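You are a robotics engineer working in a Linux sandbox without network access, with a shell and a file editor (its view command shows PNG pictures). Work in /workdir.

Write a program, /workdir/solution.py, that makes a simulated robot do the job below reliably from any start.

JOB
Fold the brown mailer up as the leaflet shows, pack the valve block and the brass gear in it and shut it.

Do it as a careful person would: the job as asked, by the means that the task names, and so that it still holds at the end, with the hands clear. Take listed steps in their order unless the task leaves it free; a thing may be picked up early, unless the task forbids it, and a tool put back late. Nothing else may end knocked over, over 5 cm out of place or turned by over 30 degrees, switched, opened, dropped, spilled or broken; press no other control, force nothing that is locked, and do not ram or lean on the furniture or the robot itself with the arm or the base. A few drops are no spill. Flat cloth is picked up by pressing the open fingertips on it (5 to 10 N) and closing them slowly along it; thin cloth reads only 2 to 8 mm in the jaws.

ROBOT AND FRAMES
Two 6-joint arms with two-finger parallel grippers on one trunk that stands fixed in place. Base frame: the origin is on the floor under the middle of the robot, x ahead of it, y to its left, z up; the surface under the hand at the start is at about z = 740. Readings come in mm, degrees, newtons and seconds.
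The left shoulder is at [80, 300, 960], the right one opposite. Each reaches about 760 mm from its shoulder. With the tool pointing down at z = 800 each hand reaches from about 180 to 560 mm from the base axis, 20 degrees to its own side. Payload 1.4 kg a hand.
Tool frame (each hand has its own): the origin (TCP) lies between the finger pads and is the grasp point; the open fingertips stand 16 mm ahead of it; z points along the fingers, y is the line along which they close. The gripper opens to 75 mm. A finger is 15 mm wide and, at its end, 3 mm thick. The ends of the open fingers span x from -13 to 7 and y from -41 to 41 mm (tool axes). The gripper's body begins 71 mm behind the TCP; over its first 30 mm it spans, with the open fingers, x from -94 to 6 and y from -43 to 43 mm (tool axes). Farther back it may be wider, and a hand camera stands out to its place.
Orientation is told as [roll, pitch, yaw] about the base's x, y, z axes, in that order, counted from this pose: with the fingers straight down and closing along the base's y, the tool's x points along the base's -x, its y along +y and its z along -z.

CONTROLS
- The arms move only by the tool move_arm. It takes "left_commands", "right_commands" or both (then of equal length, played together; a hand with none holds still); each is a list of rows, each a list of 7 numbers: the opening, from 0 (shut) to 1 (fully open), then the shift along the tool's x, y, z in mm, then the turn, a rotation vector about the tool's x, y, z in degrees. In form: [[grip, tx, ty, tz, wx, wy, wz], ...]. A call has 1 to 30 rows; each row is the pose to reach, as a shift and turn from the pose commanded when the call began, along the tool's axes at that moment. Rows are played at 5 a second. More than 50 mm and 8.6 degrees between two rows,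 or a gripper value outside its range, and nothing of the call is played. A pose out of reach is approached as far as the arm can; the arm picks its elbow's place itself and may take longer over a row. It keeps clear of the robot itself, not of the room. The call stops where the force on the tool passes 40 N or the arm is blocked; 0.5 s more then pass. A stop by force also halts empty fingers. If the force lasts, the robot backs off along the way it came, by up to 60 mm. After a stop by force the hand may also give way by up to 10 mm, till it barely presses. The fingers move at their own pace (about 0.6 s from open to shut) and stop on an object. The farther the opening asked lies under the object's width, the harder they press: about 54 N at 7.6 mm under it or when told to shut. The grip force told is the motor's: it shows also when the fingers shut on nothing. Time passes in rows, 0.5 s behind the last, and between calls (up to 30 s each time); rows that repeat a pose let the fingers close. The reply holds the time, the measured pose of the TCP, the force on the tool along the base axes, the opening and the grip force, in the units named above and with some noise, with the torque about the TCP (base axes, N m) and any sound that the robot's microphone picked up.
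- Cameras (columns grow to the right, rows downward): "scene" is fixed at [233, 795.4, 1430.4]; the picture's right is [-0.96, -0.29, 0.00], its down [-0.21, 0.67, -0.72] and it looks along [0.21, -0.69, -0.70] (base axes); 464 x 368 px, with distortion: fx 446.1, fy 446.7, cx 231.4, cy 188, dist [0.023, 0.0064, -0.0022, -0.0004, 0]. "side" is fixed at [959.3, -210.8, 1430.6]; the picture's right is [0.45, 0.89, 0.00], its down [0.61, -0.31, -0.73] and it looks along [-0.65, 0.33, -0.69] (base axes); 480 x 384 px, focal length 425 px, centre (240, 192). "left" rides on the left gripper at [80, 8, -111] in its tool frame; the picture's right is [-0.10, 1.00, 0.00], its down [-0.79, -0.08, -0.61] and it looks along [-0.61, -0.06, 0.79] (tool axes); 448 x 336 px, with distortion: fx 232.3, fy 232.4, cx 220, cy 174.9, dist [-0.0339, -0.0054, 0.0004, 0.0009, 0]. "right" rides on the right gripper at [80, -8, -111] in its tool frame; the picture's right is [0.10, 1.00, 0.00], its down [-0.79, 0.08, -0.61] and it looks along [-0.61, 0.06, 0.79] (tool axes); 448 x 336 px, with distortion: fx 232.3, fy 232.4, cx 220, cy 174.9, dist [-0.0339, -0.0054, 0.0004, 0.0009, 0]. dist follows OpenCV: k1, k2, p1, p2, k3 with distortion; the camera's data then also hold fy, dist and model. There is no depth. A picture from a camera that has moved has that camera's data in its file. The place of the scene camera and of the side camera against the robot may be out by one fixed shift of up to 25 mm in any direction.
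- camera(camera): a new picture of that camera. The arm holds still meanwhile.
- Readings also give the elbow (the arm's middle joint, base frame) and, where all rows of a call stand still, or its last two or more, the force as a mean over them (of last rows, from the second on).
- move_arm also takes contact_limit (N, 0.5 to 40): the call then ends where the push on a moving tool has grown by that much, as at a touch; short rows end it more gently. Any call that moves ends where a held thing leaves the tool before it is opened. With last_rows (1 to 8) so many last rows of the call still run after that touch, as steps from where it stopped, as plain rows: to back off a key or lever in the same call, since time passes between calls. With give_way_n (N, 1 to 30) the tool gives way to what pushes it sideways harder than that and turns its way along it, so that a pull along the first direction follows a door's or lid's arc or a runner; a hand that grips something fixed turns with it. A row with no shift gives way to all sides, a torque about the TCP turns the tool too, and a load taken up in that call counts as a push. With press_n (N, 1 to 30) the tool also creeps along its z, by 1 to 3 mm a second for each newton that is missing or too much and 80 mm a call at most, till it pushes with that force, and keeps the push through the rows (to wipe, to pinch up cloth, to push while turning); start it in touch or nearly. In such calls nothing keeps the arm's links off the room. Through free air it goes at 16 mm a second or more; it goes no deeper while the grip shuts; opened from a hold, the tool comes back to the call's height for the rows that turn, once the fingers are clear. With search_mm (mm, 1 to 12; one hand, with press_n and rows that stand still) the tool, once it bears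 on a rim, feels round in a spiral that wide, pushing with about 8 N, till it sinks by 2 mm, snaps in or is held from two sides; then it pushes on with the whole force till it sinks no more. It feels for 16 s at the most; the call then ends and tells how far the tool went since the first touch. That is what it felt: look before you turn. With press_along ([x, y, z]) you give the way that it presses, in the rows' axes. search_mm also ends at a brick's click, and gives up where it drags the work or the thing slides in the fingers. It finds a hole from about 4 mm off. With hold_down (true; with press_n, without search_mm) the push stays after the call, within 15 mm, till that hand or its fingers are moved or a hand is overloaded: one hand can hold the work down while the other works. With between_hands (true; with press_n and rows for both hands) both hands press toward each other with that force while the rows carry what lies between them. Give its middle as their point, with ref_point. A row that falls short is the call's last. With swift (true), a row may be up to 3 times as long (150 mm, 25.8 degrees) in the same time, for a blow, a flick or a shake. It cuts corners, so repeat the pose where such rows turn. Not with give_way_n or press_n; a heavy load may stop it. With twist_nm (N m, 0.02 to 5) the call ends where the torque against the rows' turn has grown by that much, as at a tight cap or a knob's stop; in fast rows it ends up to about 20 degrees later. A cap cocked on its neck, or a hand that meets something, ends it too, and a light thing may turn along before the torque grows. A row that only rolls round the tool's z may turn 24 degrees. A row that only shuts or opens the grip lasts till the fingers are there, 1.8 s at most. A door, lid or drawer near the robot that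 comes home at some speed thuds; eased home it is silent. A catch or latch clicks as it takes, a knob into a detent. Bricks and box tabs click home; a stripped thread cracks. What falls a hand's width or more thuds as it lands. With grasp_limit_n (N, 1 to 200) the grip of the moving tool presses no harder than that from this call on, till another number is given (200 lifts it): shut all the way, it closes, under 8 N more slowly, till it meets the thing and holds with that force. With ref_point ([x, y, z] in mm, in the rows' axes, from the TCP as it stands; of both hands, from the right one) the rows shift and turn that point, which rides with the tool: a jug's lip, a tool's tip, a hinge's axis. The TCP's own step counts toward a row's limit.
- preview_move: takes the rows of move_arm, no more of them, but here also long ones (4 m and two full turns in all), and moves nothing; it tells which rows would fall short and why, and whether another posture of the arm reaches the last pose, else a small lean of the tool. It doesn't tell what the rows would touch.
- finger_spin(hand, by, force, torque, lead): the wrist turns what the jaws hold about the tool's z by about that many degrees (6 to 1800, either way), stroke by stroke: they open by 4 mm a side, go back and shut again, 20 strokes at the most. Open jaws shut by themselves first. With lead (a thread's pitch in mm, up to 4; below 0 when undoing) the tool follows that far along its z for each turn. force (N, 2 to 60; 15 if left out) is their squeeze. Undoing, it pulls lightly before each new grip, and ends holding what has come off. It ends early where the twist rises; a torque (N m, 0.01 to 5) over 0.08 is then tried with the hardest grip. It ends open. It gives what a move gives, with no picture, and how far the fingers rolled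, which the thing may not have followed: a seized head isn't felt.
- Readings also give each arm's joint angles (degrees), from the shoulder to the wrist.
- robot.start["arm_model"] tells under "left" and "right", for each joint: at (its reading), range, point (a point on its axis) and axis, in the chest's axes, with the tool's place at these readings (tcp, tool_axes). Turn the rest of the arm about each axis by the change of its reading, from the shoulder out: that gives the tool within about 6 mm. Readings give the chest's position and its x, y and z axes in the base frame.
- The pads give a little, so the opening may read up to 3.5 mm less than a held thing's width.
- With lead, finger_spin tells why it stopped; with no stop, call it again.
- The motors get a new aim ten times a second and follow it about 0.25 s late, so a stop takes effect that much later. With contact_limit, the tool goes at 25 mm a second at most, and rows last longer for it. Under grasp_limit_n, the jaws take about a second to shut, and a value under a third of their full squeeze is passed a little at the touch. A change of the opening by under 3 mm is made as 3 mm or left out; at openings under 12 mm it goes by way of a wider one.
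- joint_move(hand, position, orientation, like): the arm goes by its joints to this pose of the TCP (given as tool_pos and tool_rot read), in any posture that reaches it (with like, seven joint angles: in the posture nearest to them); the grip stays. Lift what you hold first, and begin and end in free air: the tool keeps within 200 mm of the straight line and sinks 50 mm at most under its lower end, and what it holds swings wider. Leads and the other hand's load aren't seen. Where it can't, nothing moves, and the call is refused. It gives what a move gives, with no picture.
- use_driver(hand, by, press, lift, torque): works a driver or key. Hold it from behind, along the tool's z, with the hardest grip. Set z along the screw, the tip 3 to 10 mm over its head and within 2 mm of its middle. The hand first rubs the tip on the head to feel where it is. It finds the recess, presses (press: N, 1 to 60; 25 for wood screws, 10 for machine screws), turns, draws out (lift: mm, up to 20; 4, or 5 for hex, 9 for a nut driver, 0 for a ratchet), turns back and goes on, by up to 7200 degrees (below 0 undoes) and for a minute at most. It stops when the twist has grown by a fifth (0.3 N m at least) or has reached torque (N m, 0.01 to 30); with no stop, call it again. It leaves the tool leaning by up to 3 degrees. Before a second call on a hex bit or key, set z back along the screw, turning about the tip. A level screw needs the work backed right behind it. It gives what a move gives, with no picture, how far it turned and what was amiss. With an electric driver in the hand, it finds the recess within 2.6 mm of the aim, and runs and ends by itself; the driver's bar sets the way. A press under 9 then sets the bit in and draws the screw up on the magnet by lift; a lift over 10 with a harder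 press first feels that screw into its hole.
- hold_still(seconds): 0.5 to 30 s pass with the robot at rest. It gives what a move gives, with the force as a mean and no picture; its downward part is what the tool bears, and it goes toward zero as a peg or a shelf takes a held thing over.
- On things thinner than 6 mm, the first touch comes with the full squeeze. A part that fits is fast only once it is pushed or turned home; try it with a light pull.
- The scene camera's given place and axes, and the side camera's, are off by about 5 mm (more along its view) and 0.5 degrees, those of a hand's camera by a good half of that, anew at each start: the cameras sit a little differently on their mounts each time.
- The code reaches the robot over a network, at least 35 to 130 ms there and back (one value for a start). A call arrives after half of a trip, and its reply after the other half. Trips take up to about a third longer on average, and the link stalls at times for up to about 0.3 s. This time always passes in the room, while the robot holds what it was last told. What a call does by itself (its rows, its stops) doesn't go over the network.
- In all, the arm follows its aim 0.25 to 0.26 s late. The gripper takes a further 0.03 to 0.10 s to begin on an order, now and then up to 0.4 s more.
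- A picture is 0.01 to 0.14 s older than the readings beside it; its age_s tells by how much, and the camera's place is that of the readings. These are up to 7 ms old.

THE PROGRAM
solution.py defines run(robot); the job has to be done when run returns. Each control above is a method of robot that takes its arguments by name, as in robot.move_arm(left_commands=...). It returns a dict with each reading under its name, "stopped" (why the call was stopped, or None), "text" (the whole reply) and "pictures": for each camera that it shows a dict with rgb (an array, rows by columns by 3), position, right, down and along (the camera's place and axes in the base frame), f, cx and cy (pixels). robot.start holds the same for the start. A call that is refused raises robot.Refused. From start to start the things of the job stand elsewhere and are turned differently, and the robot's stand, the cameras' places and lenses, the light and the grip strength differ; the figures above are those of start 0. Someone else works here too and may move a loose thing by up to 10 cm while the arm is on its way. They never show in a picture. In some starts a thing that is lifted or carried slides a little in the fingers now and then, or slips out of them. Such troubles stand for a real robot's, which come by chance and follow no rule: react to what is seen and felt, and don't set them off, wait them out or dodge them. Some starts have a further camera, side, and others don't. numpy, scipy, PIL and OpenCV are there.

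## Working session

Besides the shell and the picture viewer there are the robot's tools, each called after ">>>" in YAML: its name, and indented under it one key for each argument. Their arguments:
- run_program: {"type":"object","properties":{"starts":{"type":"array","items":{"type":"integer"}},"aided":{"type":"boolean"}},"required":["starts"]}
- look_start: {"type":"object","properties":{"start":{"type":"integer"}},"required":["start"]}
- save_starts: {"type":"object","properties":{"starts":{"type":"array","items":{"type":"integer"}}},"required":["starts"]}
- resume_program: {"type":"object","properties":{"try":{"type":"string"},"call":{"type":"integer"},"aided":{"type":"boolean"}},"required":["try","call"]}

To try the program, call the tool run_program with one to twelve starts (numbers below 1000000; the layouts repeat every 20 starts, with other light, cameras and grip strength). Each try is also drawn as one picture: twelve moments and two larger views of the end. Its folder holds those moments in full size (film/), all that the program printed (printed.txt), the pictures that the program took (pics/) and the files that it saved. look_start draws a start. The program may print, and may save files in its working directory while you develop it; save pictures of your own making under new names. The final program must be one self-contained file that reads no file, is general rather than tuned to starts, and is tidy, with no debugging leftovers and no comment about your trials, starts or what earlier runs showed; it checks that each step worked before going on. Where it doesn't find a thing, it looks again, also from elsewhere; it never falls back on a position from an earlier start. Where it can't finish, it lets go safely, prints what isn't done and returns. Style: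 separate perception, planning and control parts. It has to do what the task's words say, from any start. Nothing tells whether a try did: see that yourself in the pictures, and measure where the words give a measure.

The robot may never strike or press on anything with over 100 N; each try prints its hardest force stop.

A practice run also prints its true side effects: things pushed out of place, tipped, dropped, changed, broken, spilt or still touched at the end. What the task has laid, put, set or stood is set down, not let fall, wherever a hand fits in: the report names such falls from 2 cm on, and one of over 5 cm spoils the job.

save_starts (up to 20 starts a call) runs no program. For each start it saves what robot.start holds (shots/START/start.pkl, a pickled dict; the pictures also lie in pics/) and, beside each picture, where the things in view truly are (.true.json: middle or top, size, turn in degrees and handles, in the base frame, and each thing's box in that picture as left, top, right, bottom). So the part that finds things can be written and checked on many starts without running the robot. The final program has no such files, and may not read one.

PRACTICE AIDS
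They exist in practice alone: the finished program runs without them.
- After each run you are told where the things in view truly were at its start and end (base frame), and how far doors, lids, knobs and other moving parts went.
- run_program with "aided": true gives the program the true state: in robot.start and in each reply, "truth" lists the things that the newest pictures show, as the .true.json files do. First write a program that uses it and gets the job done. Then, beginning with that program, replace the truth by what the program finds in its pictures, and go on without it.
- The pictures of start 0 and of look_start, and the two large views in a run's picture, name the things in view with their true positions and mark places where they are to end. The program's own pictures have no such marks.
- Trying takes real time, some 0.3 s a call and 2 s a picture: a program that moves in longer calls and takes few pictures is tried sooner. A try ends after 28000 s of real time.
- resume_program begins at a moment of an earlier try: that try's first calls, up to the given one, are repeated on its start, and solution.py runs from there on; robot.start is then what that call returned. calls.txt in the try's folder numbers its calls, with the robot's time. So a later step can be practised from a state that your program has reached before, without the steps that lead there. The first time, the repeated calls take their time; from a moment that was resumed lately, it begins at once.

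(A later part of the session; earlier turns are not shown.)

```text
truly, at the end (base frame, mm): brown mailer middle [367.0, 0.0, 741.0], turned -87.0 degrees; valve block middle [367.0, 34.0, 751.0], turned 3.0 degrees; brown mailer inside top [371.0, 0.0, 743.0], turned -87.0 degrees; brass gear middle [365.0, -34.0, 751.0], turned -179.0 degrees; brown mailer left wall top middle [363.0, 95.0, 805.0], turned to 89.8 degrees (shut 90.0, open 0.0); brown mailer right wall top middle [372.0, -95.0, 804.0], turned to 90.6 degrees (shut 90.0, open 0.0); brown mailer right front ear middle [340.0, -97.0, 772.0], turned to 89.5 degrees (shut 90.0, open 0.0); brown mailer left front ear middle [331.0, 93.0, 772.0], turned to 89.5 degrees (shut 90.0, open 0.0); brown mailer left outer wall middle [363.0, 98.0, 773.0], turned to 89.6 degrees (shut 90.0, open 0.0); brown mailer right outer wall middle [372.0, -99.0, 773.0], turned to 89.6 degrees (shut 90.0, open 0.0); brown mailer left lid wing middle [364.0, 87.0, 779.0], turned to 89.1 degrees (shut 90.0, open 0.0); brown mailer left inner wall middle [363.0, 91.0, 774.0], turned to 89.5 degrees (shut 90.0, open 0.0); brown mailer right inner wall middle [372.0, -92.0, 773.0], turned to 88.8 degrees (shut 90.0, open 0.0); brown mailer right lid wing middle [372.0, -87.0, 779.0], turned to 89.4 degrees (shut 90.0, open 0.0); brown mailer left back ear middle [394.0, 96.0, 771.0], turned to 89.5 degrees (shut 90.0, open 0.0); brown mailer right back ear middle [403.0, -94.0, 771.0], turned to 89.5 degrees (shut 90.0, open 0.0)
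truly, parts that move: brown mailer right wall top turns from 90 (shut) to 0 (open) degrees: 0 at the start, 0 to 97.9 on the way, 90.6 at the end; brown mailer right outer wall turns from 90 (shut) to 0 (open) degrees: -0 at the start, -0.1 to 90.4 on the way, 89.6 at the end; brown mailer left outer wall turns from 90 (shut) to 0 (open) degrees: -0 at the start, -0 to 90.4 on the way, 89.6 at the end; brown mailer right inner wall turns from 90 (shut) to 0 (open) degrees: 0 at the start, 0 to 106.5 on the way, 88.8 at the end; brown mailer left back ear turns from 90 (shut) to 0 (open) degrees: 0 at the start, 0 to 160.1 on the way, 89.5 at the end; brown mailer left wall top turns from 90 (shut) to 0 (open) degrees: 0 at the start, 0 to 93.1 on the way, 89.8 at the end; brown mailer right back ear turns from 90 (shut) to 0 (open) degrees: 0 at the start, -1 to 169.9 on the way, 89.5 at the end; brown mailer left inner wall turns from 90 (shut) to 0 (open) degrees: 0 at the start, 0 to 107.5 on the way, 89.5 at the end

start 44: the program ran to its end; ended at 1095 s after 512 calls; force stops 0; side effects: none; picture: runs/103_start44/film.png
truly, at the start (base frame, mm): brown mailer middle [257.0, 134.0, 741.0], turned -85.0 degrees; valve block middle [409.0, 345.0, 748.0], turned -142.0 degrees; brown mailer inside top [261.0, 134.0, 743.0], turned -85.0 degrees; brass gear middle [310.0, -195.0, 748.0], turned 54.0 degrees; brown mailer right outer wall middle [268.0, 4.0, 741.0], turned to -0.0 degrees (shut 90.0, open 0.0); brown mailer right wall top middle [271.0, -30.0, 741.0], turned to 0.0 degrees (shut 90.0, open 0.0); brown mailer left back ear middle [333.0, 261.0, 741.0], turned to 0.0 degrees (shut 90.0, open 0.0); brown mailer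 right inner wall middle [274.0, -64.0, 741.0], turned to 0.0 degrees (shut 90.0, open 0.0); brown mailer right back ear middle [354.0, 22.0, 741.0], turned to 0.0 degrees (shut 90.0, open 0.0); brown mailer left lid wing middle [422.0, 259.0, 741.0], turned to 0.0 degrees (shut 90.0, open 0.0); brown mailer right front ear middle [181.0, 7.0, 741.0], turned to -0.0 degrees (shut 90.0, open 0.0); brown mailer left outer wall middle [246.0, 263.0, 741.0], turned to -0.0 degrees (shut 90.0, open 0.0); brown mailer left wall top middle [243.0, 298.0, 741.0], turned to 0.0 degrees (shut 90.0, open 0.0); brown mailer left inner wall middle [240.0, 332.0, 741.0], turned to 0.0 degrees (shut 90.0, open 0.0); brown mailer back wall middle [345.0, 141.0, 741.0], turned to -0.0 degrees (shut 90.0, open 0.0); brown mailer lid middle [431.0, 149.0, 741.0], turned to -0.0 degrees (shut 90.0, open 0.0)
truly, at the end (base frame, mm): brown mailer middle [371.0, -2.0, 741.0], turned -86.0 degrees; valve block middle [369.0, 32.0, 751.0], turned -176.0 degrees; brown mailer inside top [375.0, -2.0, 743.0], turned -86.0 degrees; brass gear middle [371.0, -35.0, 751.0], turned -16.0 degrees; brown mailer right wall top middle [378.0, -97.0, 804.0], turned to 90.8 degrees (shut 90.0, open 0.0); brown mailer left wall top middle [365.0, 92.0, 805.0], turned to 89.7 degrees (shut 90.0, open 0.0); brown mailer right front ear middle [346.0, -100.0, 772.0], turned to 89.5 degrees (shut 90.0, open 0.0); brown mailer right outer wall middle [378.0, -101.0, 773.0], turned to 89.6 degrees (shut 90.0, open 0.0); brown mailer left outer wall middle [364.0, 96.0, 773.0], turned to 89.6 degrees (shut 90.0, open 0.0); brown mailer left front ear middle [333.0, 90.0, 772.0], turned to 89.5 degrees (shut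 90.0, open 0.0); brown mailer right lid wing middle [378.0, -90.0, 779.0], turned to 89.1 degrees (shut 90.0, open 0.0); brown mailer right inner wall middle [378.0, -94.0, 773.0], turned to 88.6 degrees (shut 90.0, open 0.0); brown mailer left inner wall middle [365.0, 89.0, 774.0], turned to 89.6 degrees (shut 90.0, open 0.0); brown mailer left lid wing middle [366.0, 84.0, 779.0], turned to 90.2 degrees (shut 90.0, open 0.0); brown mailer left back ear middle [395.0, 95.0, 771.0], turned to 89.5 degrees (shut 90.0, open 0.0); brown mailer right back ear middle [409.0, -95.0, 771.0], turned to 89.5 degrees (shut 90.0, open 0.0)
truly, parts that move: brown mailer right outer wall turns from 90 (shut) to 0 (open) degrees: -0 at the start, -0 to 90.4 on the way, 89.6 at the end; brown mailer right wall top turns from 90 (shut) to 0 (open) degrees: 0 at the start, 0 to 97 on the way, 90.8 at the end; brown mailer left back ear turns from 90 (shut) to 0 (open) degrees: 0 at the start, 0 to 161.7 on the way, 89.5 at the end; brown mailer right inner wall turns from 90 (shut) to 0 (open) degrees: 0 at the start, 0 to 107.5 on the way, 88.6 at the end; brown mailer right back ear turns from 90 (shut) to 0 (open) degrees: 0 at the start, -1.1 to 168.9 on the way, 89.5 at the end; brown mailer left lid wing turns from 90 (shut) to 0 (open) degrees: 0 at the start, -1.5 to 172 on the way, 90.2 at the end; brown mailer right front ear turns from 90 (shut) to 0 (open) degrees: -0 at the start, -69.4 to 172 on the way, 89.5 at the end; brown mailer left outer wall turns from 90 (shut) to 0 (open) degrees: -0 at the start, -0 to 90.4 on the way, 89.6 at the end

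start 45: the program ran to its end; ended at 1126 s after 508 calls; force stops 0; side effects: none; picture: runs/103_start45/film.png
truly, at the start (base frame, mm): brown mailer middle [380.0, 133.0, 741.0], turned -96.0 degrees; valve block middle [459.0, 413.0, 748.0], turned 98.0 degrees; brown mailer inside top [384.0, 133.0, 743.0], turned -96.0 degrees; brass gear middle [537.0, -122.0, 748.0], turned -171.0 degrees; brown mailer left inner wall middle [402.0, 331.0, 741.0], turned to 0.0 degrees (shut 90.0, open 0.0); brown mailer left front ear middle [307.0, 262.0, 741.0], turned to -0.0 degrees (shut 90.0, open 0.0); brown mailer left wall top middle [399.0, 297.0, 741.0], turned to 0.0 degrees (shut 90.0, open 0.0); brown mailer left outer wall middle [395.0, 263.0, 741.0], turned to -0.0 degrees (shut 90.0, open 0.0); brown mailer right inner wall middle [359.0, -64.0, 741.0], turned to 0.0 degrees (shut 90.0, open 0.0); brown mailer right wall top middle [362.0, -30.0, 741.0], turned to 0.0 degrees (shut 90.0, open 0.0); brown mailer front wall middle [293.0, 143.0, 741.0], turned to 0.0 degrees (shut 90.0, open 0.0)
truly, at the end (base frame, mm): brown mailer middle [375.0, -5.0, 741.0], turned -86.0 degrees; valve block middle [370.0, 28.0, 751.0], turned -176.0 degrees; brown mailer inside top [379.0, -5.0, 743.0], turned -86.0 degrees; brass gear middle [372.0, -37.0, 751.0], turned 164.0 degrees; brown mailer right wall top middle [382.0, -100.0, 804.0], turned to 91.1 degrees (shut 90.0, open 0.0); brown mailer left wall top middle [368.0, 90.0, 805.0], turned to 90.2 degrees (shut 90.0, open 0.0); brown mailer right front ear middle [351.0, -102.0, 772.0], turned to 89.5 degrees (shut 90.0, open 0.0); brown mailer right outer wall middle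 [383.0, -103.0, 773.0], turned to 89.6 degrees (shut 90.0, open 0.0); brown mailer left outer wall middle [368.0, 93.0, 773.0], turned to 89.6 degrees (shut 90.0, open 0.0); brown mailer left front ear middle [337.0, 88.0, 772.0], turned to 89.5 degrees (shut 90.0, open 0.0); brown mailer right inner wall middle [382.0, -96.0, 773.0], turned to 88.3 degrees (shut 90.0, open 0.0); brown mailer right lid wing middle [383.0, -91.0, 779.0], turned to 90.8 degrees (shut 90.0, open 0.0); brown mailer left inner wall middle [369.0, 86.0, 773.0], turned to 89.1 degrees (shut 90.0, open 0.0); brown mailer left lid wing middle [370.0, 82.0, 779.0], turned to 90.3 degrees (shut 90.0, open 0.0); brown mailer left back ear middle [399.0, 92.0, 771.0], turned to 89.5 degrees (shut 90.0, open 0.0); brown mailer right back ear middle [413.0, -98.0, 771.0], turned to 89.5 degrees (shut 90.0, open 0.0)
truly, parts that move: brown mailer left inner wall turns from 90 (shut) to 0 (open) degrees: 0 at the start, 0 to 107.2 on the way, 89.1 at the end; brown mailer left front ear turns from 90 (shut) to 0 (open) degrees: -0 at the start, -70 to 172 on the way, 89.5 at the end; brown mailer left wall top turns from 90 (shut) to 0 (open) degrees: 0 at the start, 0 to 96.4 on the way, 90.2 at the end; brown mailer left outer wall turns from 90 (shut) to 0 (open) degrees: -0 at the start, -0 to 90.4 on the way, 89.6 at the end; brown mailer right inner wall turns from 90 (shut) to 0 (open) degrees: 0 at the start, 0 to 107.1 on the way, 88.3 at the end; brown mailer right wall top turns from 90 (shut) to 0 (open) degrees: 0 at the start, 0 to 97.3 on the way, 91.1 at the end; brown mailer front wall turns from 90 (shut) to 0 (open) degrees: 0 at the start, 0 to 158.9 on the way, 89.2 at the end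; brown mailer left back ear turns from 90 (shut) to 0 (open) degrees: 0 at the start, 0 to 160.7 on the way, 89.5 at the end

start 49: the program ran to its end; ended at 1173 s after 539 calls; force stops 0; side effects: none; picture: runs/103_start49/film.png
truly, at the start (base frame, mm): brown mailer middle [295.0, -116.0, 741.0], turned -63.0 degrees; valve block middle [427.0, 144.0, 748.0], turned 48.0 degrees; brown mailer inside top [298.0, -114.0, 743.0], turned -63.0 degrees; brass gear middle [444.0, -345.0, 748.0], turned 71.0 degrees; brown mailer left back ear middle [318.0, 30.0, 741.0], turned to 0.0 degrees (shut 90.0, open 0.0); brown mailer right outer wall middle [353.0, -232.0, 741.0], turned to -0.0 degrees (shut 90.0, open 0.0); brown mailer left outer wall middle [236.0, 1.0, 741.0], turned to -0.0 degrees (shut 90.0, open 0.0); brown mailer left wall top middle [221.0, 32.0, 741.0], turned to 0.0 degrees (shut 90.0, open 0.0); brown mailer right wall top middle [369.0, -263.0, 741.0], turned to 0.0 degrees (shut 90.0, open 0.0); brown mailer right front ear middle [271.0, -262.0, 741.0], turned to -0.0 degrees (shut 90.0, open 0.0); brown mailer left inner wall middle [205.0, 62.0, 741.0], turned to 0.0 degrees (shut 90.0, open 0.0); brown mailer right inner wall middle [384.0, -294.0, 741.0], turned to 0.0 degrees (shut 90.0, open 0.0); brown mailer right back ear middle [426.0, -184.0, 741.0], turned to 0.0 degrees (shut 90.0, open 0.0); brown mailer left lid wing middle [401.0, 61.0, 741.0], turned to 0.0 degrees (shut 90.0, open 0.0); brown mailer front wall middle [216.0, -155.0, 741.0], turned to 0.0 degrees (shut 90.0, open 0.0); brown mailer left front ear middle [163.0, -47.0, 741.0], turned to -0.0 degrees (shut 90.0, open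 0.0)
truly, at the end (base frame, mm): brown mailer middle [366.0, 1.0, 741.0], turned -87.0 degrees; valve block middle [366.0, 36.0, 751.0], turned 2.0 degrees; brass gear middle [368.0, -29.0, 751.0], turned 44.0 degrees; brown mailer left wall top middle [362.0, 96.0, 805.0], turned to 89.6 degrees (shut 90.0, open 0.0); brown mailer right wall top middle [371.0, -95.0, 804.0], turned to 91.0 degrees (shut 90.0, open 0.0); brown mailer right front ear middle [339.0, -96.0, 772.0], turned to 89.5 degrees (shut 90.0, open 0.0); brown mailer left outer wall middle [362.0, 99.0, 773.0], turned to 89.6 degrees (shut 90.0, open 0.0); brown mailer right outer wall middle [371.0, -98.0, 773.0], turned to 89.6 degrees (shut 90.0, open 0.0); brown mailer left inner wall middle [362.0, 92.0, 774.0], turned to 89.8 degrees (shut 90.0, open 0.0); brown mailer right inner wall middle [370.0, -91.0, 773.0], turned to 88.3 degrees (shut 90.0, open 0.0); brown mailer left lid wing middle [363.0, 88.0, 779.0], turned to 89.7 degrees (shut 90.0, open 0.0); brown mailer right lid wing middle [371.0, -86.0, 779.0], turned to 90.1 degrees (shut 90.0, open 0.0); brown mailer left back ear middle [393.0, 97.0, 771.0], turned to 89.5 degrees (shut 90.0, open 0.0); brown mailer right back ear middle [401.0, -93.0, 771.0], turned to 89.5 degrees (shut 90.0, open 0.0); brown mailer lid middle [367.0, 1.0, 802.0], turned to 91.1 degrees (shut 90.0, open 0.0); brown mailer front wall middle [310.0, -2.0, 773.0], turned to 89.2 degrees (shut 90.0, open 0.0)
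truly, parts that move: brown mailer left back ear turns from 90 (shut) to 0 (open) degrees: 0 at the start, 0 to 158.2 on the way, 89.5 at the end; brown mailer right outer wall turns from 90 (shut) to 0 (open) degrees: -0 at the start, -0 to 90.4 on the way, 89.6 at the end; brown mailer left outer wall turns from 90 (shut) to 0 (open) degrees: -0 at the start, -0 to 90.4 on the way, 89.6 at the end; brown mailer left wall top turns from 90 (shut) to 0 (open) degrees: 0 at the start, 0 to 92.4 on the way, 89.6 at the end; brown mailer right wall top turns from 90 (shut) to 0 (open) degrees: 0 at the start, 0 to 97.4 on the way, 91 at the end; brown mailer right front ear turns from 90 (shut) to 0 (open) degrees: -0 at the start, -70.5 to 172 on the way, 89.5 at the end; brown mailer left inner wall turns from 90 (shut) to 0 (open) degrees: 0 at the start, 0 to 107.5 on the way, 89.8 at the end; brown mailer right inner wall turns from 90 (shut) to 0 (open) degrees: 0 at the start, 0 to 106.7 on the way, 88.3 at the end
locking the left side: there is no room for the hand

start 50: the program ran to its end; ended at 1093 s after 510 calls; force stops 0; side effects: none; picture: runs/103_start50/film.png
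truly, at the start (base frame, mm): brown mailer middle [377.0, -39.0, 741.0], turned -95.0 degrees; valve block middle [492.0, 306.0, 748.0], turned -61.0 degrees; brown mailer inside top [381.0, -40.0, 743.0], turned -95.0 degrees; brass gear middle [624.0, -239.0, 748.0], turned 40.0 degrees; brown mailer right inner wall middle [358.0, -238.0, 741.0], turned to 0.0 degrees (shut 90.0, open 0.0); brown mailer right wall top middle [362.0, -204.0, 741.0], turned to 0.0 degrees (shut 90.0, open 0.0); brown mailer right front ear middle [279.0, -151.0, 741.0], turned to -0.0 degrees (shut 90.0, open 0.0); brown mailer right outer wall middle [365.0, -169.0, 741.0], turned to -0.0 degrees (shut 90.0, open 0.0); brown mailer left inner wall middle [395.0, 159.0, 741.0], turned to 0.0 degrees (shut 90.0, open 0.0); brown mailer right back ear middle [452.0, -167.0, 741.0], turned to 0.0 degrees (shut 90.0, open 0.0)
truly, at the end (base frame, mm): brown mailer middle [371.0, -5.0, 741.0], turned -87.0 degrees; valve block middle [369.0, 29.0, 751.0], turned 3.0 degrees; brown mailer inside top [375.0, -5.0, 743.0], turned -87.0 degrees; brass gear middle [372.0, -38.0, 751.0], turned 14.0 degrees; brown mailer right wall top middle [376.0, -100.0, 804.0], turned to 91.3 degrees (shut 90.0, open 0.0); brown mailer left wall top middle [365.0, 90.0, 804.0], turned to 90.5 degrees (shut 90.0, open 0.0); brown mailer right front ear middle [345.0, -102.0, 772.0], turned to 89.5 degrees (shut 90.0, open 0.0); brown mailer right outer wall middle [377.0, -103.0, 773.0], turned to 89.6 degrees (shut 90.0, open 0.0); brown mailer left outer wall middle [365.0, 93.0, 773.0], turned to 89.6 degrees (shut 90.0, open 0.0); brown mailer left front ear middle [333.0, 88.0, 772.0],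 turned to 89.5 degrees (shut 90.0, open 0.0); brown mailer right inner wall middle [376.0, -96.0, 773.0], turned to 88.0 degrees (shut 90.0, open 0.0); brown mailer right lid wing middle [377.0, -92.0, 779.0], turned to 90.4 degrees (shut 90.0, open 0.0); brown mailer left inner wall middle [365.0, 86.0, 773.0], turned to 88.9 degrees (shut 90.0, open 0.0); brown mailer left lid wing middle [366.0, 82.0, 779.0], turned to 90.8 degrees (shut 90.0, open 0.0); brown mailer left back ear middle [396.0, 92.0, 771.0], turned to 89.5 degrees (shut 90.0, open 0.0); brown mailer right back ear middle [407.0, -98.0, 771.0], turned to 89.5 degrees (shut 90.0, open 0.0)
truly, parts that move: brown mailer right inner wall turns from 90 (shut) to 0 (open) degrees: 0 at the start, 0 to 107.5 on the way, 88 at the end; brown mailer right wall top turns from 90 (shut) to 0 (open) degrees: 0 at the start, 0 to 97.4 on the way, 91.3 at the end; brown mailer right front ear turns from 90 (shut) to 0 (open) degrees: -0 at the start, -68.6 to 172 on the way, 89.5 at the end; brown mailer right outer wall turns from 90 (shut) to 0 (open) degrees: -0 at the start, -0 to 90.4 on the way, 89.6 at the end; brown mailer left inner wall turns from 90 (shut) to 0 (open) degrees: 0 at the start, 0 to 107.2 on the way, 88.9 at the end; brown mailer right back ear turns from 90 (shut) to 0 (open) degrees: 0 at the start, -1.2 to 171.7 on the way, 89.5 at the end; brown mailer left wall top turns from 90 (shut) to 0 (open) degrees: 0 at the start, 0 to 92.5 on the way, 90.5 at the end; brown mailer left front ear turns from 90 (shut) to 0 (open) degrees: -0 at the start, -68.6 to 172 on the way, 89.5 at the end

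start 52: the program ran to its end; ended at 931 s after 426 calls; force stops 0; side effects: none; picture: runs/103_start52/film.png
truly, at the start (base frame, mm): brown mailer middle [424.0, 66.0, 741.0], turned -86.0 degrees; valve block middle [588.0, 263.0, 748.0], turned 150.0 degrees; brown mailer inside top [428.0, 67.0, 743.0], turned -86.0 degrees; brass gear middle [579.0, -185.0, 748.0], turned -55.0 degrees; brown mailer left wall top middle [414.0, 231.0, 741.0], turned to 0.0 degrees (shut 90.0, open 0.0); brown mailer left front ear middle [330.0, 180.0, 741.0], turned to -0.0 degrees (shut 90.0, open 0.0); brown mailer left inner wall middle [411.0, 265.0, 741.0], turned to 0.0 degrees (shut 90.0, open 0.0); brown mailer left outer wall middle [416.0, 196.0, 741.0], turned to -0.0 degrees (shut 90.0, open 0.0); brown mailer left back ear middle [503.0, 192.0, 741.0], turned to 0.0 degrees (shut 90.0, open 0.0); brown mailer front wall middle [337.0, 61.0, 741.0], turned to 0.0 degrees (shut 90.0, open 0.0); brown mailer back wall middle [512.0, 72.0, 741.0], turned to -0.0 degrees (shut 90.0, open 0.0); brown mailer left lid wing middle [592.0, 188.0, 741.0], turned to 0.0 degrees (shut 90.0, open 0.0); brown mailer lid middle [599.0, 78.0, 741.0], turned to -0.0 degrees (shut 90.0, open 0.0); brown mailer right front ear middle [346.0, -59.0, 741.0], turned to -0.0 degrees (shut 90.0, open 0.0); brown mailer right outer wall middle [433.0, -63.0, 741.0], turned to -0.0 degrees (shut 90.0, open 0.0); brown mailer right back ear middle [519.0, -48.0, 741.0], turned to 0.0 degrees (shut 90.0, open 0.0)
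truly, at the end (base frame, mm): brown mailer middle [387.0, 1.0, 741.0], turned -91.0 degrees; valve block middle [443.0, 383.0, 748.0], turned 163.0 degrees; brown mailer inside top [391.0, 1.0, 743.0], turned -91.0 degrees; brass gear middle [426.0, -396.0, 748.0], turned -69.0 degrees; brown mailer right inner wall middle [383.0, -198.0, 742.0], turned to 0.1 degrees (shut 90.0, open 0.0); brown mailer right lid wing middle [441.0, -111.0, 860.0], turned to -1.2 degrees (shut 90.0, open 0.0); brown mailer left lid wing middle [447.0, 110.0, 860.0], turned to -1.4 degrees (shut 90.0, open 0.0); brown mailer right wall top middle [383.0, -164.0, 742.0], turned to -0.1 degrees (shut 90.0, open 0.0); brown mailer left wall top middle [390.0, 96.0, 804.0], turned to 90.5 degrees (shut 90.0, open 0.0); brown mailer left front ear middle [358.0, 96.0, 772.0], turned to 89.5 degrees (shut 90.0, open 0.0); brown mailer right front ear middle [353.0, -94.0, 772.0], turned to 88.6 degrees (shut 90.0, open 0.0); brown mailer right outer wall middle [384.0, -129.0, 742.0], turned to 0.0 degrees (shut 90.0, open 0.0); brown mailer left outer wall middle [390.0, 99.0, 773.0], turned to 89.6 degrees (shut 90.0, open 0.0); brown mailer left inner wall middle [390.0, 92.0, 773.0], turned to 88.9 degrees (shut 90.0, open 0.0); brown mailer right back ear middle [416.0, -96.0, 771.0], turned to 88.3 degrees (shut 90.0, open 0.0); brown mailer left back ear middle [421.0, 95.0, 771.0], turned to 89.5 degrees (shut 90.0, open 0.0)
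truly, parts that move: brown mailer left wall top turns from 90 (shut) to 0 (open) degrees: 0 at the start, 0 to 97.3 on the way, 90.5 at the end; brown mailer left front ear turns from 90 (shut) to 0 (open) degrees: -0 at the start, -69.3 to 172 on the way, 89.5 at the end; brown mailer left inner wall turns from 90 (shut) to 0 (open) degrees: 0 at the start, 0 to 107.6 on the way, 88.9 at the end; brown mailer left outer wall turns from 90 (shut) to 0 (open) degrees: -0 at the start, -0 to 90.4 on the way, 89.6 at the end; brown mailer left back ear turns from 90 (shut) to 0 (open) degrees: 0 at the start, 0 to 157.9 on the way, 89.5 at the end; brown mailer front wall turns from 90 (shut) to 0 (open) degrees: 0 at the start, 0 to 158.7 on the way, 89.6 at the end; brown mailer back wall turns from 90 (shut) to 0 (open) degrees: -0 at the start, -0 to 91.2 on the way, 90.4 at the end; brown mailer left lid wing turns from 90 (shut) to 0 (open) degrees: 0 at the start, -1.5 to 0 on the way, -1.4 at the end
setting the valve block aside: stopped in row 10 (left hand): the held thing left the tool; the commanded pose is now the measured one
setting the valve block aside: the valve block has been moved
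locking the left side: there is no room for the hand
Stopped at: locking the right side. Not done: right side, gear, valve block, left wing, right wing, lid.

start 55: the program ran to its end; ended at 1190 s after 585 calls; force stops 0; side effects: none; picture: runs/103_start55/film.png
truly, at the start (base frame, mm): brown mailer middle [385.0, 164.0, 741.0], turned -119.0 degrees; valve block middle [617.0, 371.0, 748.0], turned -82.0 degrees; brown mailer inside top [389.0, 162.0, 743.0], turned -119.0 degrees; brass gear middle [583.0, -223.0, 748.0], turned -127.0 degrees; brown mailer left front ear middle [367.0, 311.0, 741.0], turned to -0.0 degrees (shut 90.0, open 0.0); brown mailer left inner wall middle [481.0, 339.0, 741.0], turned to 0.0 degrees (shut 90.0, open 0.0); brown mailer front wall middle [308.0, 207.0, 741.0], turned to 0.0 degrees (shut 90.0, open 0.0); brown mailer left wall top middle [465.0, 309.0, 741.0], turned to 0.0 degrees (shut 90.0, open 0.0); brown mailer left outer wall middle [448.0, 278.0, 741.0], turned to -0.0 degrees (shut 90.0, open 0.0)
truly, at the end (base frame, mm): brown mailer middle [361.0, -2.0, 741.0], turned -87.0 degrees; valve block middle [364.0, 31.0, 751.0], turned 2.0 degrees; brass gear middle [360.0, -33.0, 751.0], turned -154.0 degrees; brown mailer right wall top middle [365.0, -97.0, 804.0], turned to 91.1 degrees (shut 90.0, open 0.0); brown mailer left wall top middle [356.0, 93.0, 805.0], turned to 89.4 degrees (shut 90.0, open 0.0); brown mailer right front ear middle [333.0, -98.0, 772.0], turned to 89.5 degrees (shut 90.0, open 0.0); brown mailer right outer wall middle [365.0, -100.0, 773.0], turned to 89.6 degrees (shut 90.0, open 0.0); brown mailer left outer wall middle [356.0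, 96.0, 773.0], turned to 89.6 degrees (shut 90.0, open 0.0); brown mailer left front ear middle [324.0, 92.0, 772.0], turned to 89.5 degrees (shut 90.0, open 0.0); brown mailer right inner wall middle [365.0, -93.0, 773.0], turned to 88.3 degrees (shut 90.0, open 0.0); brown mailer left inner wall middle [356.0, 89.0, 774.0], turned to 89.9 degrees (shut 90.0, open 0.0); brown mailer left lid wing middle [357.0, 85.0, 779.0], turned to 89.1 degrees (shut 90.0, open 0.0); brown mailer right lid wing middle [365.0, -88.0, 779.0], turned to 90.9 degrees (shut 90.0, open 0.0); brown mailer left back ear middle [387.0, 94.0, 771.0], turned to 89.5 degrees (shut 90.0, open 0.0); brown mailer lid middle [361.0, -2.0, 802.0], turned to 91.2 degrees (shut 90.0, open 0.0); brown mailer front wall middle [304.0, -5.0, 773.0], turned to 89.2 degrees (shut 90.0, open 0.0)
truly, parts that move: brown mailer left front ear turns from 90 (shut) to 0 (open) degrees: -0 at the start, -65 to 172 on the way, 89.5 at the end; brown mailer left inner wall turns from 90 (shut) to 0 (open) degrees: 0 at the start, 0 to 108.5 on the way, 89.9 at the end; brown mailer front wall turns from 90 (shut) to 0 (open) degrees: 0 at the start, 0 to 157.5 on the way, 89.2 at the end; brown mailer left wall top turns from 90 (shut) to 0 (open) degrees: 0 at the start, 0 to 91.1 on the way, 89.4 at the end; brown mailer left outer wall turns from 90 (shut) to 0 (open) degrees: -0 at the start, -0 to 90.4 on the way, 89.6 at the end; brown mailer right front ear turns from 90 (shut) to 0 (open) degrees: -0 at the start, -65 to 172 on the way, 89.5 at the end; brown mailer left back ear turns from 90 (shut) to 0 (open) degrees: 0 at the start, 0 to 158.7 on the way, 89.5 at the end; brown mailer back wall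 turns from 90 (shut) to 0 (open) degrees: -0 at the start, -0 to 91.6 on the way, 91.2 at the end
setting the brass gear aside: stopped in row 6 (right hand): the held thing left the tool; the commanded pose is now the measured one
packing the valve block: the valve block is not in the fingers

start 57: the program ran to its end; ended at 1084 s after 497 calls; force stops 0; side effects: none; picture: runs/103_start57/film.png
truly, at the start (base frame, mm): brown mailer middle [379.0, 4.0, 741.0], turned -98.0 degrees; valve block middle [484.0, 325.0, 748.0], turned -75.0 degrees; brown mailer inside top [383.0, 3.0, 743.0], turned -98.0 degrees; brass gear middle [558.0, -288.0, 748.0], turned 89.0 degrees; brown mailer left front ear middle [310.0, 135.0, 741.0], turned to -0.0 degrees (shut 90.0, open 0.0); brown mailer front wall middle [292.0, 16.0, 741.0], turned to 0.0 degrees (shut 90.0, open 0.0); brown mailer left outer wall middle [397.0, 132.0, 741.0], turned to -0.0 degrees (shut 90.0, open 0.0); brown mailer left wall top middle [402.0, 167.0, 741.0], turned to 0.0 degrees (shut 90.0, open 0.0); brown mailer left inner wall middle [406.0, 201.0, 741.0], turned to 0.0 degrees (shut 90.0, open 0.0); brown mailer right front ear middle [276.0, -103.0, 741.0], turned to -0.0 degrees (shut 90.0, open 0.0); brown mailer left back ear middle [481.0, 110.0, 741.0], turned to 0.0 degrees (shut 90.0, open 0.0); brown mailer back wall middle [466.0, -9.0, 741.0], turned to -0.0 degrees (shut 90.0, open 0.0); brown mailer right outer wall middle [360.0, -125.0, 741.0], turned to -0.0 degrees (shut 90.0, open 0.0); brown mailer right inner wall middle [351.0, -194.0, 741.0], turned to 0.0 degrees (shut 90.0, open 0.0); brown mailer right wall top middle [356.0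, -160.0, 741.0], turned to 0.0 degrees (shut 90.0, open 0.0); brown mailer right back ear middle [448.0, -127.0, 741.0], turned to 0.0 degrees (shut 90.0, open 0.0)
truly, at the end (base frame, mm): brown mailer middle [371.0, -1.0, 741.0], turned -91.0 degrees; valve block middle [370.0, 35.0, 751.0], turned -2.0 degrees; brown mailer inside top [375.0, -1.0, 743.0], turned -91.0 degrees; brass gear middle [367.0, -32.0, 751.0], turned 60.0 degrees; brown mailer right wall top middle [369.0, -96.0, 804.0], turned to 91.3 degrees (shut 90.0, open 0.0); brown mailer left wall top middle [374.0, 95.0, 805.0], turned to 90.1 degrees (shut 90.0, open 0.0); brown mailer right front ear middle [337.0, -95.0, 772.0], turned to 89.5 degrees (shut 90.0, open 0.0); brown mailer right outer wall middle [369.0, -99.0, 773.0], turned to 89.6 degrees (shut 90.0, open 0.0); brown mailer left front ear middle [342.0, 95.0, 772.0], turned to 89.5 degrees (shut 90.0, open 0.0); brown mailer left outer wall middle [374.0, 98.0, 773.0], turned to 89.6 degrees (shut 90.0, open 0.0); brown mailer right inner wall middle [369.0, -92.0, 773.0], turned to 88.1 degrees (shut 90.0, open 0.0); brown mailer right lid wing middle [370.0, -87.0, 779.0], turned to 91.2 degrees (shut 90.0, open 0.0); brown mailer left inner wall middle [374.0, 91.0, 774.0], turned to 89.2 degrees (shut 90.0, open 0.0); brown mailer left lid wing middle [374.0, 86.0, 779.0], turned to 90.3 degrees (shut 90.0, open 0.0); brown mailer right back ear middle [400.0, -96.0, 771.0], turned to 89.5 degrees (shut 90.0, open 0.0); brown mailer left back ear middle [404.0, 94.0, 771.0], turned to 89.5 degrees (shut 90.0, open 0.0)
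truly, parts that move: brown mailer left front ear turns from 90 (shut) to 0 (open) degrees: -0 at the start, -69 to 172 on the way, 89.5 at the end; brown mailer front wall turns from 90 (shut) to 0 (open) degrees: 0 at the start, 0 to 158.5 on the way, 89.2 at the end; brown mailer left outer wall turns from 90 (shut) to 0 (open) degrees: -0 at the start, -0 to 90.4 on the way, 89.6 at the end; brown mailer left wall top turns from 90 (shut) to 0 (open) degrees: 0 at the start, 0 to 98 on the way, 90.1 at the end; brown mailer left inner wall turns from 90 (shut) to 0 (open) degrees: 0 at the start, 0 to 107.4 on the way, 89.2 at the end; brown mailer right front ear turns from 90 (shut) to 0 (open) degrees: -0 at the start, -69 to 172 on the way, 89.5 at the end; brown mailer left back ear turns from 90 (shut) to 0 (open) degrees: 0 at the start, 0 to 157.2 on the way, 89.5 at the end; brown mailer back wall turns from 90 (shut) to 0 (open) degrees: -0 at the start, -0 to 91.2 on the way, 91.2 at the end
```

```bash
cd /workdir
ls runs/103_start42 runs/103_start42/pics | head -14; cat runs/103_start42/pics/*003_left.json 2>/dev/null | head -c 600; head -12 runs/103_start42/calls.txt | cut -c1-200; cat dev/load.py; python3 - <<'E'
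import glob,cv2,numpy as np
fs=sorted(glob.glob('/workdir/runs/103_start42/pics/*.png')); fs=[f for f in fs if 'left' in f or 'right' in f][2:22]
ims=[cv2.resize(cv2.imread(f),(224,168)) for f in fs]
cv2.imwrite('/workdir/pics/m42.png',np.vstack([np.hstack(ims[i:i+5]) for i in range(0,20,5)]))
E
```

```text
runs/103_start42:
calls.txt
film
film.png
pics
printed.txt
solution.py

runs/103_start42/pics:
000_left.json
000_left.png
000_right.json
000_right.png
000_scene.json
{"position": [304.3, 269.3, 1059.0], "right": [0.5239, 0.8516, 0.0138], "down": [0.5964, -0.3784, 0.7079], "along": [0.6081, -0.3627, -0.7062], "f": 232.3, "cx": 220.0, "cy": 174.9, "fy": 232.4, "dist": [-0.0339, -0.0054, 0.0004, 0.0009, 0], "model": "radial", "age_s": 0.121}1 2.2 s move_arm
2 3.9 s move_arm
3 4.0 s camera
4 4.1 s camera
5 8.0 s move_arm
6 8.1 s camera
7 8.2 s camera
8 12.9 s move_arm
9 13.0 s camera
10 13.1 s camera
11 15.2 s move_arm
12 18.2 s move_arm
exec(open('/workdir/dev/chk.py').read())
def entries(run): return pickle.load(open(f'/workdir/runs/{run}/views.pkl','rb'))
def view_of(e):
    v=View({**e['picture'],'rgb':cv2.imdecode(e['picture']['rgb'],1)},e['hand'],e['joints']); v.pose=e['pose']; v.hidden=cv2.imdecode(e['hidden'],0); return v
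def sheet(ims,cols,scale=1,name='dev/t.png'):
    ims=[cv2.resize(np.ascontiguousarray(i),None,fx=scale,fy=scale,interpolation=cv2.INTER_AREA if scale<1 else cv2.INTER_LINEAR) for i in ims]
    ims=[i if i.ndim==3 else np.dstack([i]*3) for i in ims]; ims+=[ims[0]*0]*(-len(ims)%cols)
    cv2.imwrite('/workdir/'+name,np.vstack([np.hstack(ims[i:i+cols]) for i in range(0,len(ims),cols)])[...,::-1])
RUNS=[f'078_start{k}' for k in (0,3,7,9,11,12,13,16,18,19)]

class _U(pickle.Unpickler):
    def find_class(s, m, n): return globals()[n] if m == 'sol' else super().find_class(m, n)
def state(run,k): return _U(open(f'/workdir/runs/{run}/s{k}.pkl','rb')).load()
def cases(run): return pickle.load(open(f'/workdir/runs/{run}/cases.pkl','rb'))
def cview(e):
    v=view_of(e); v.balance(e['colour']); return v
def table_of(d):
    t=Table.__new__(Table); vars(t).update(d); return t
```

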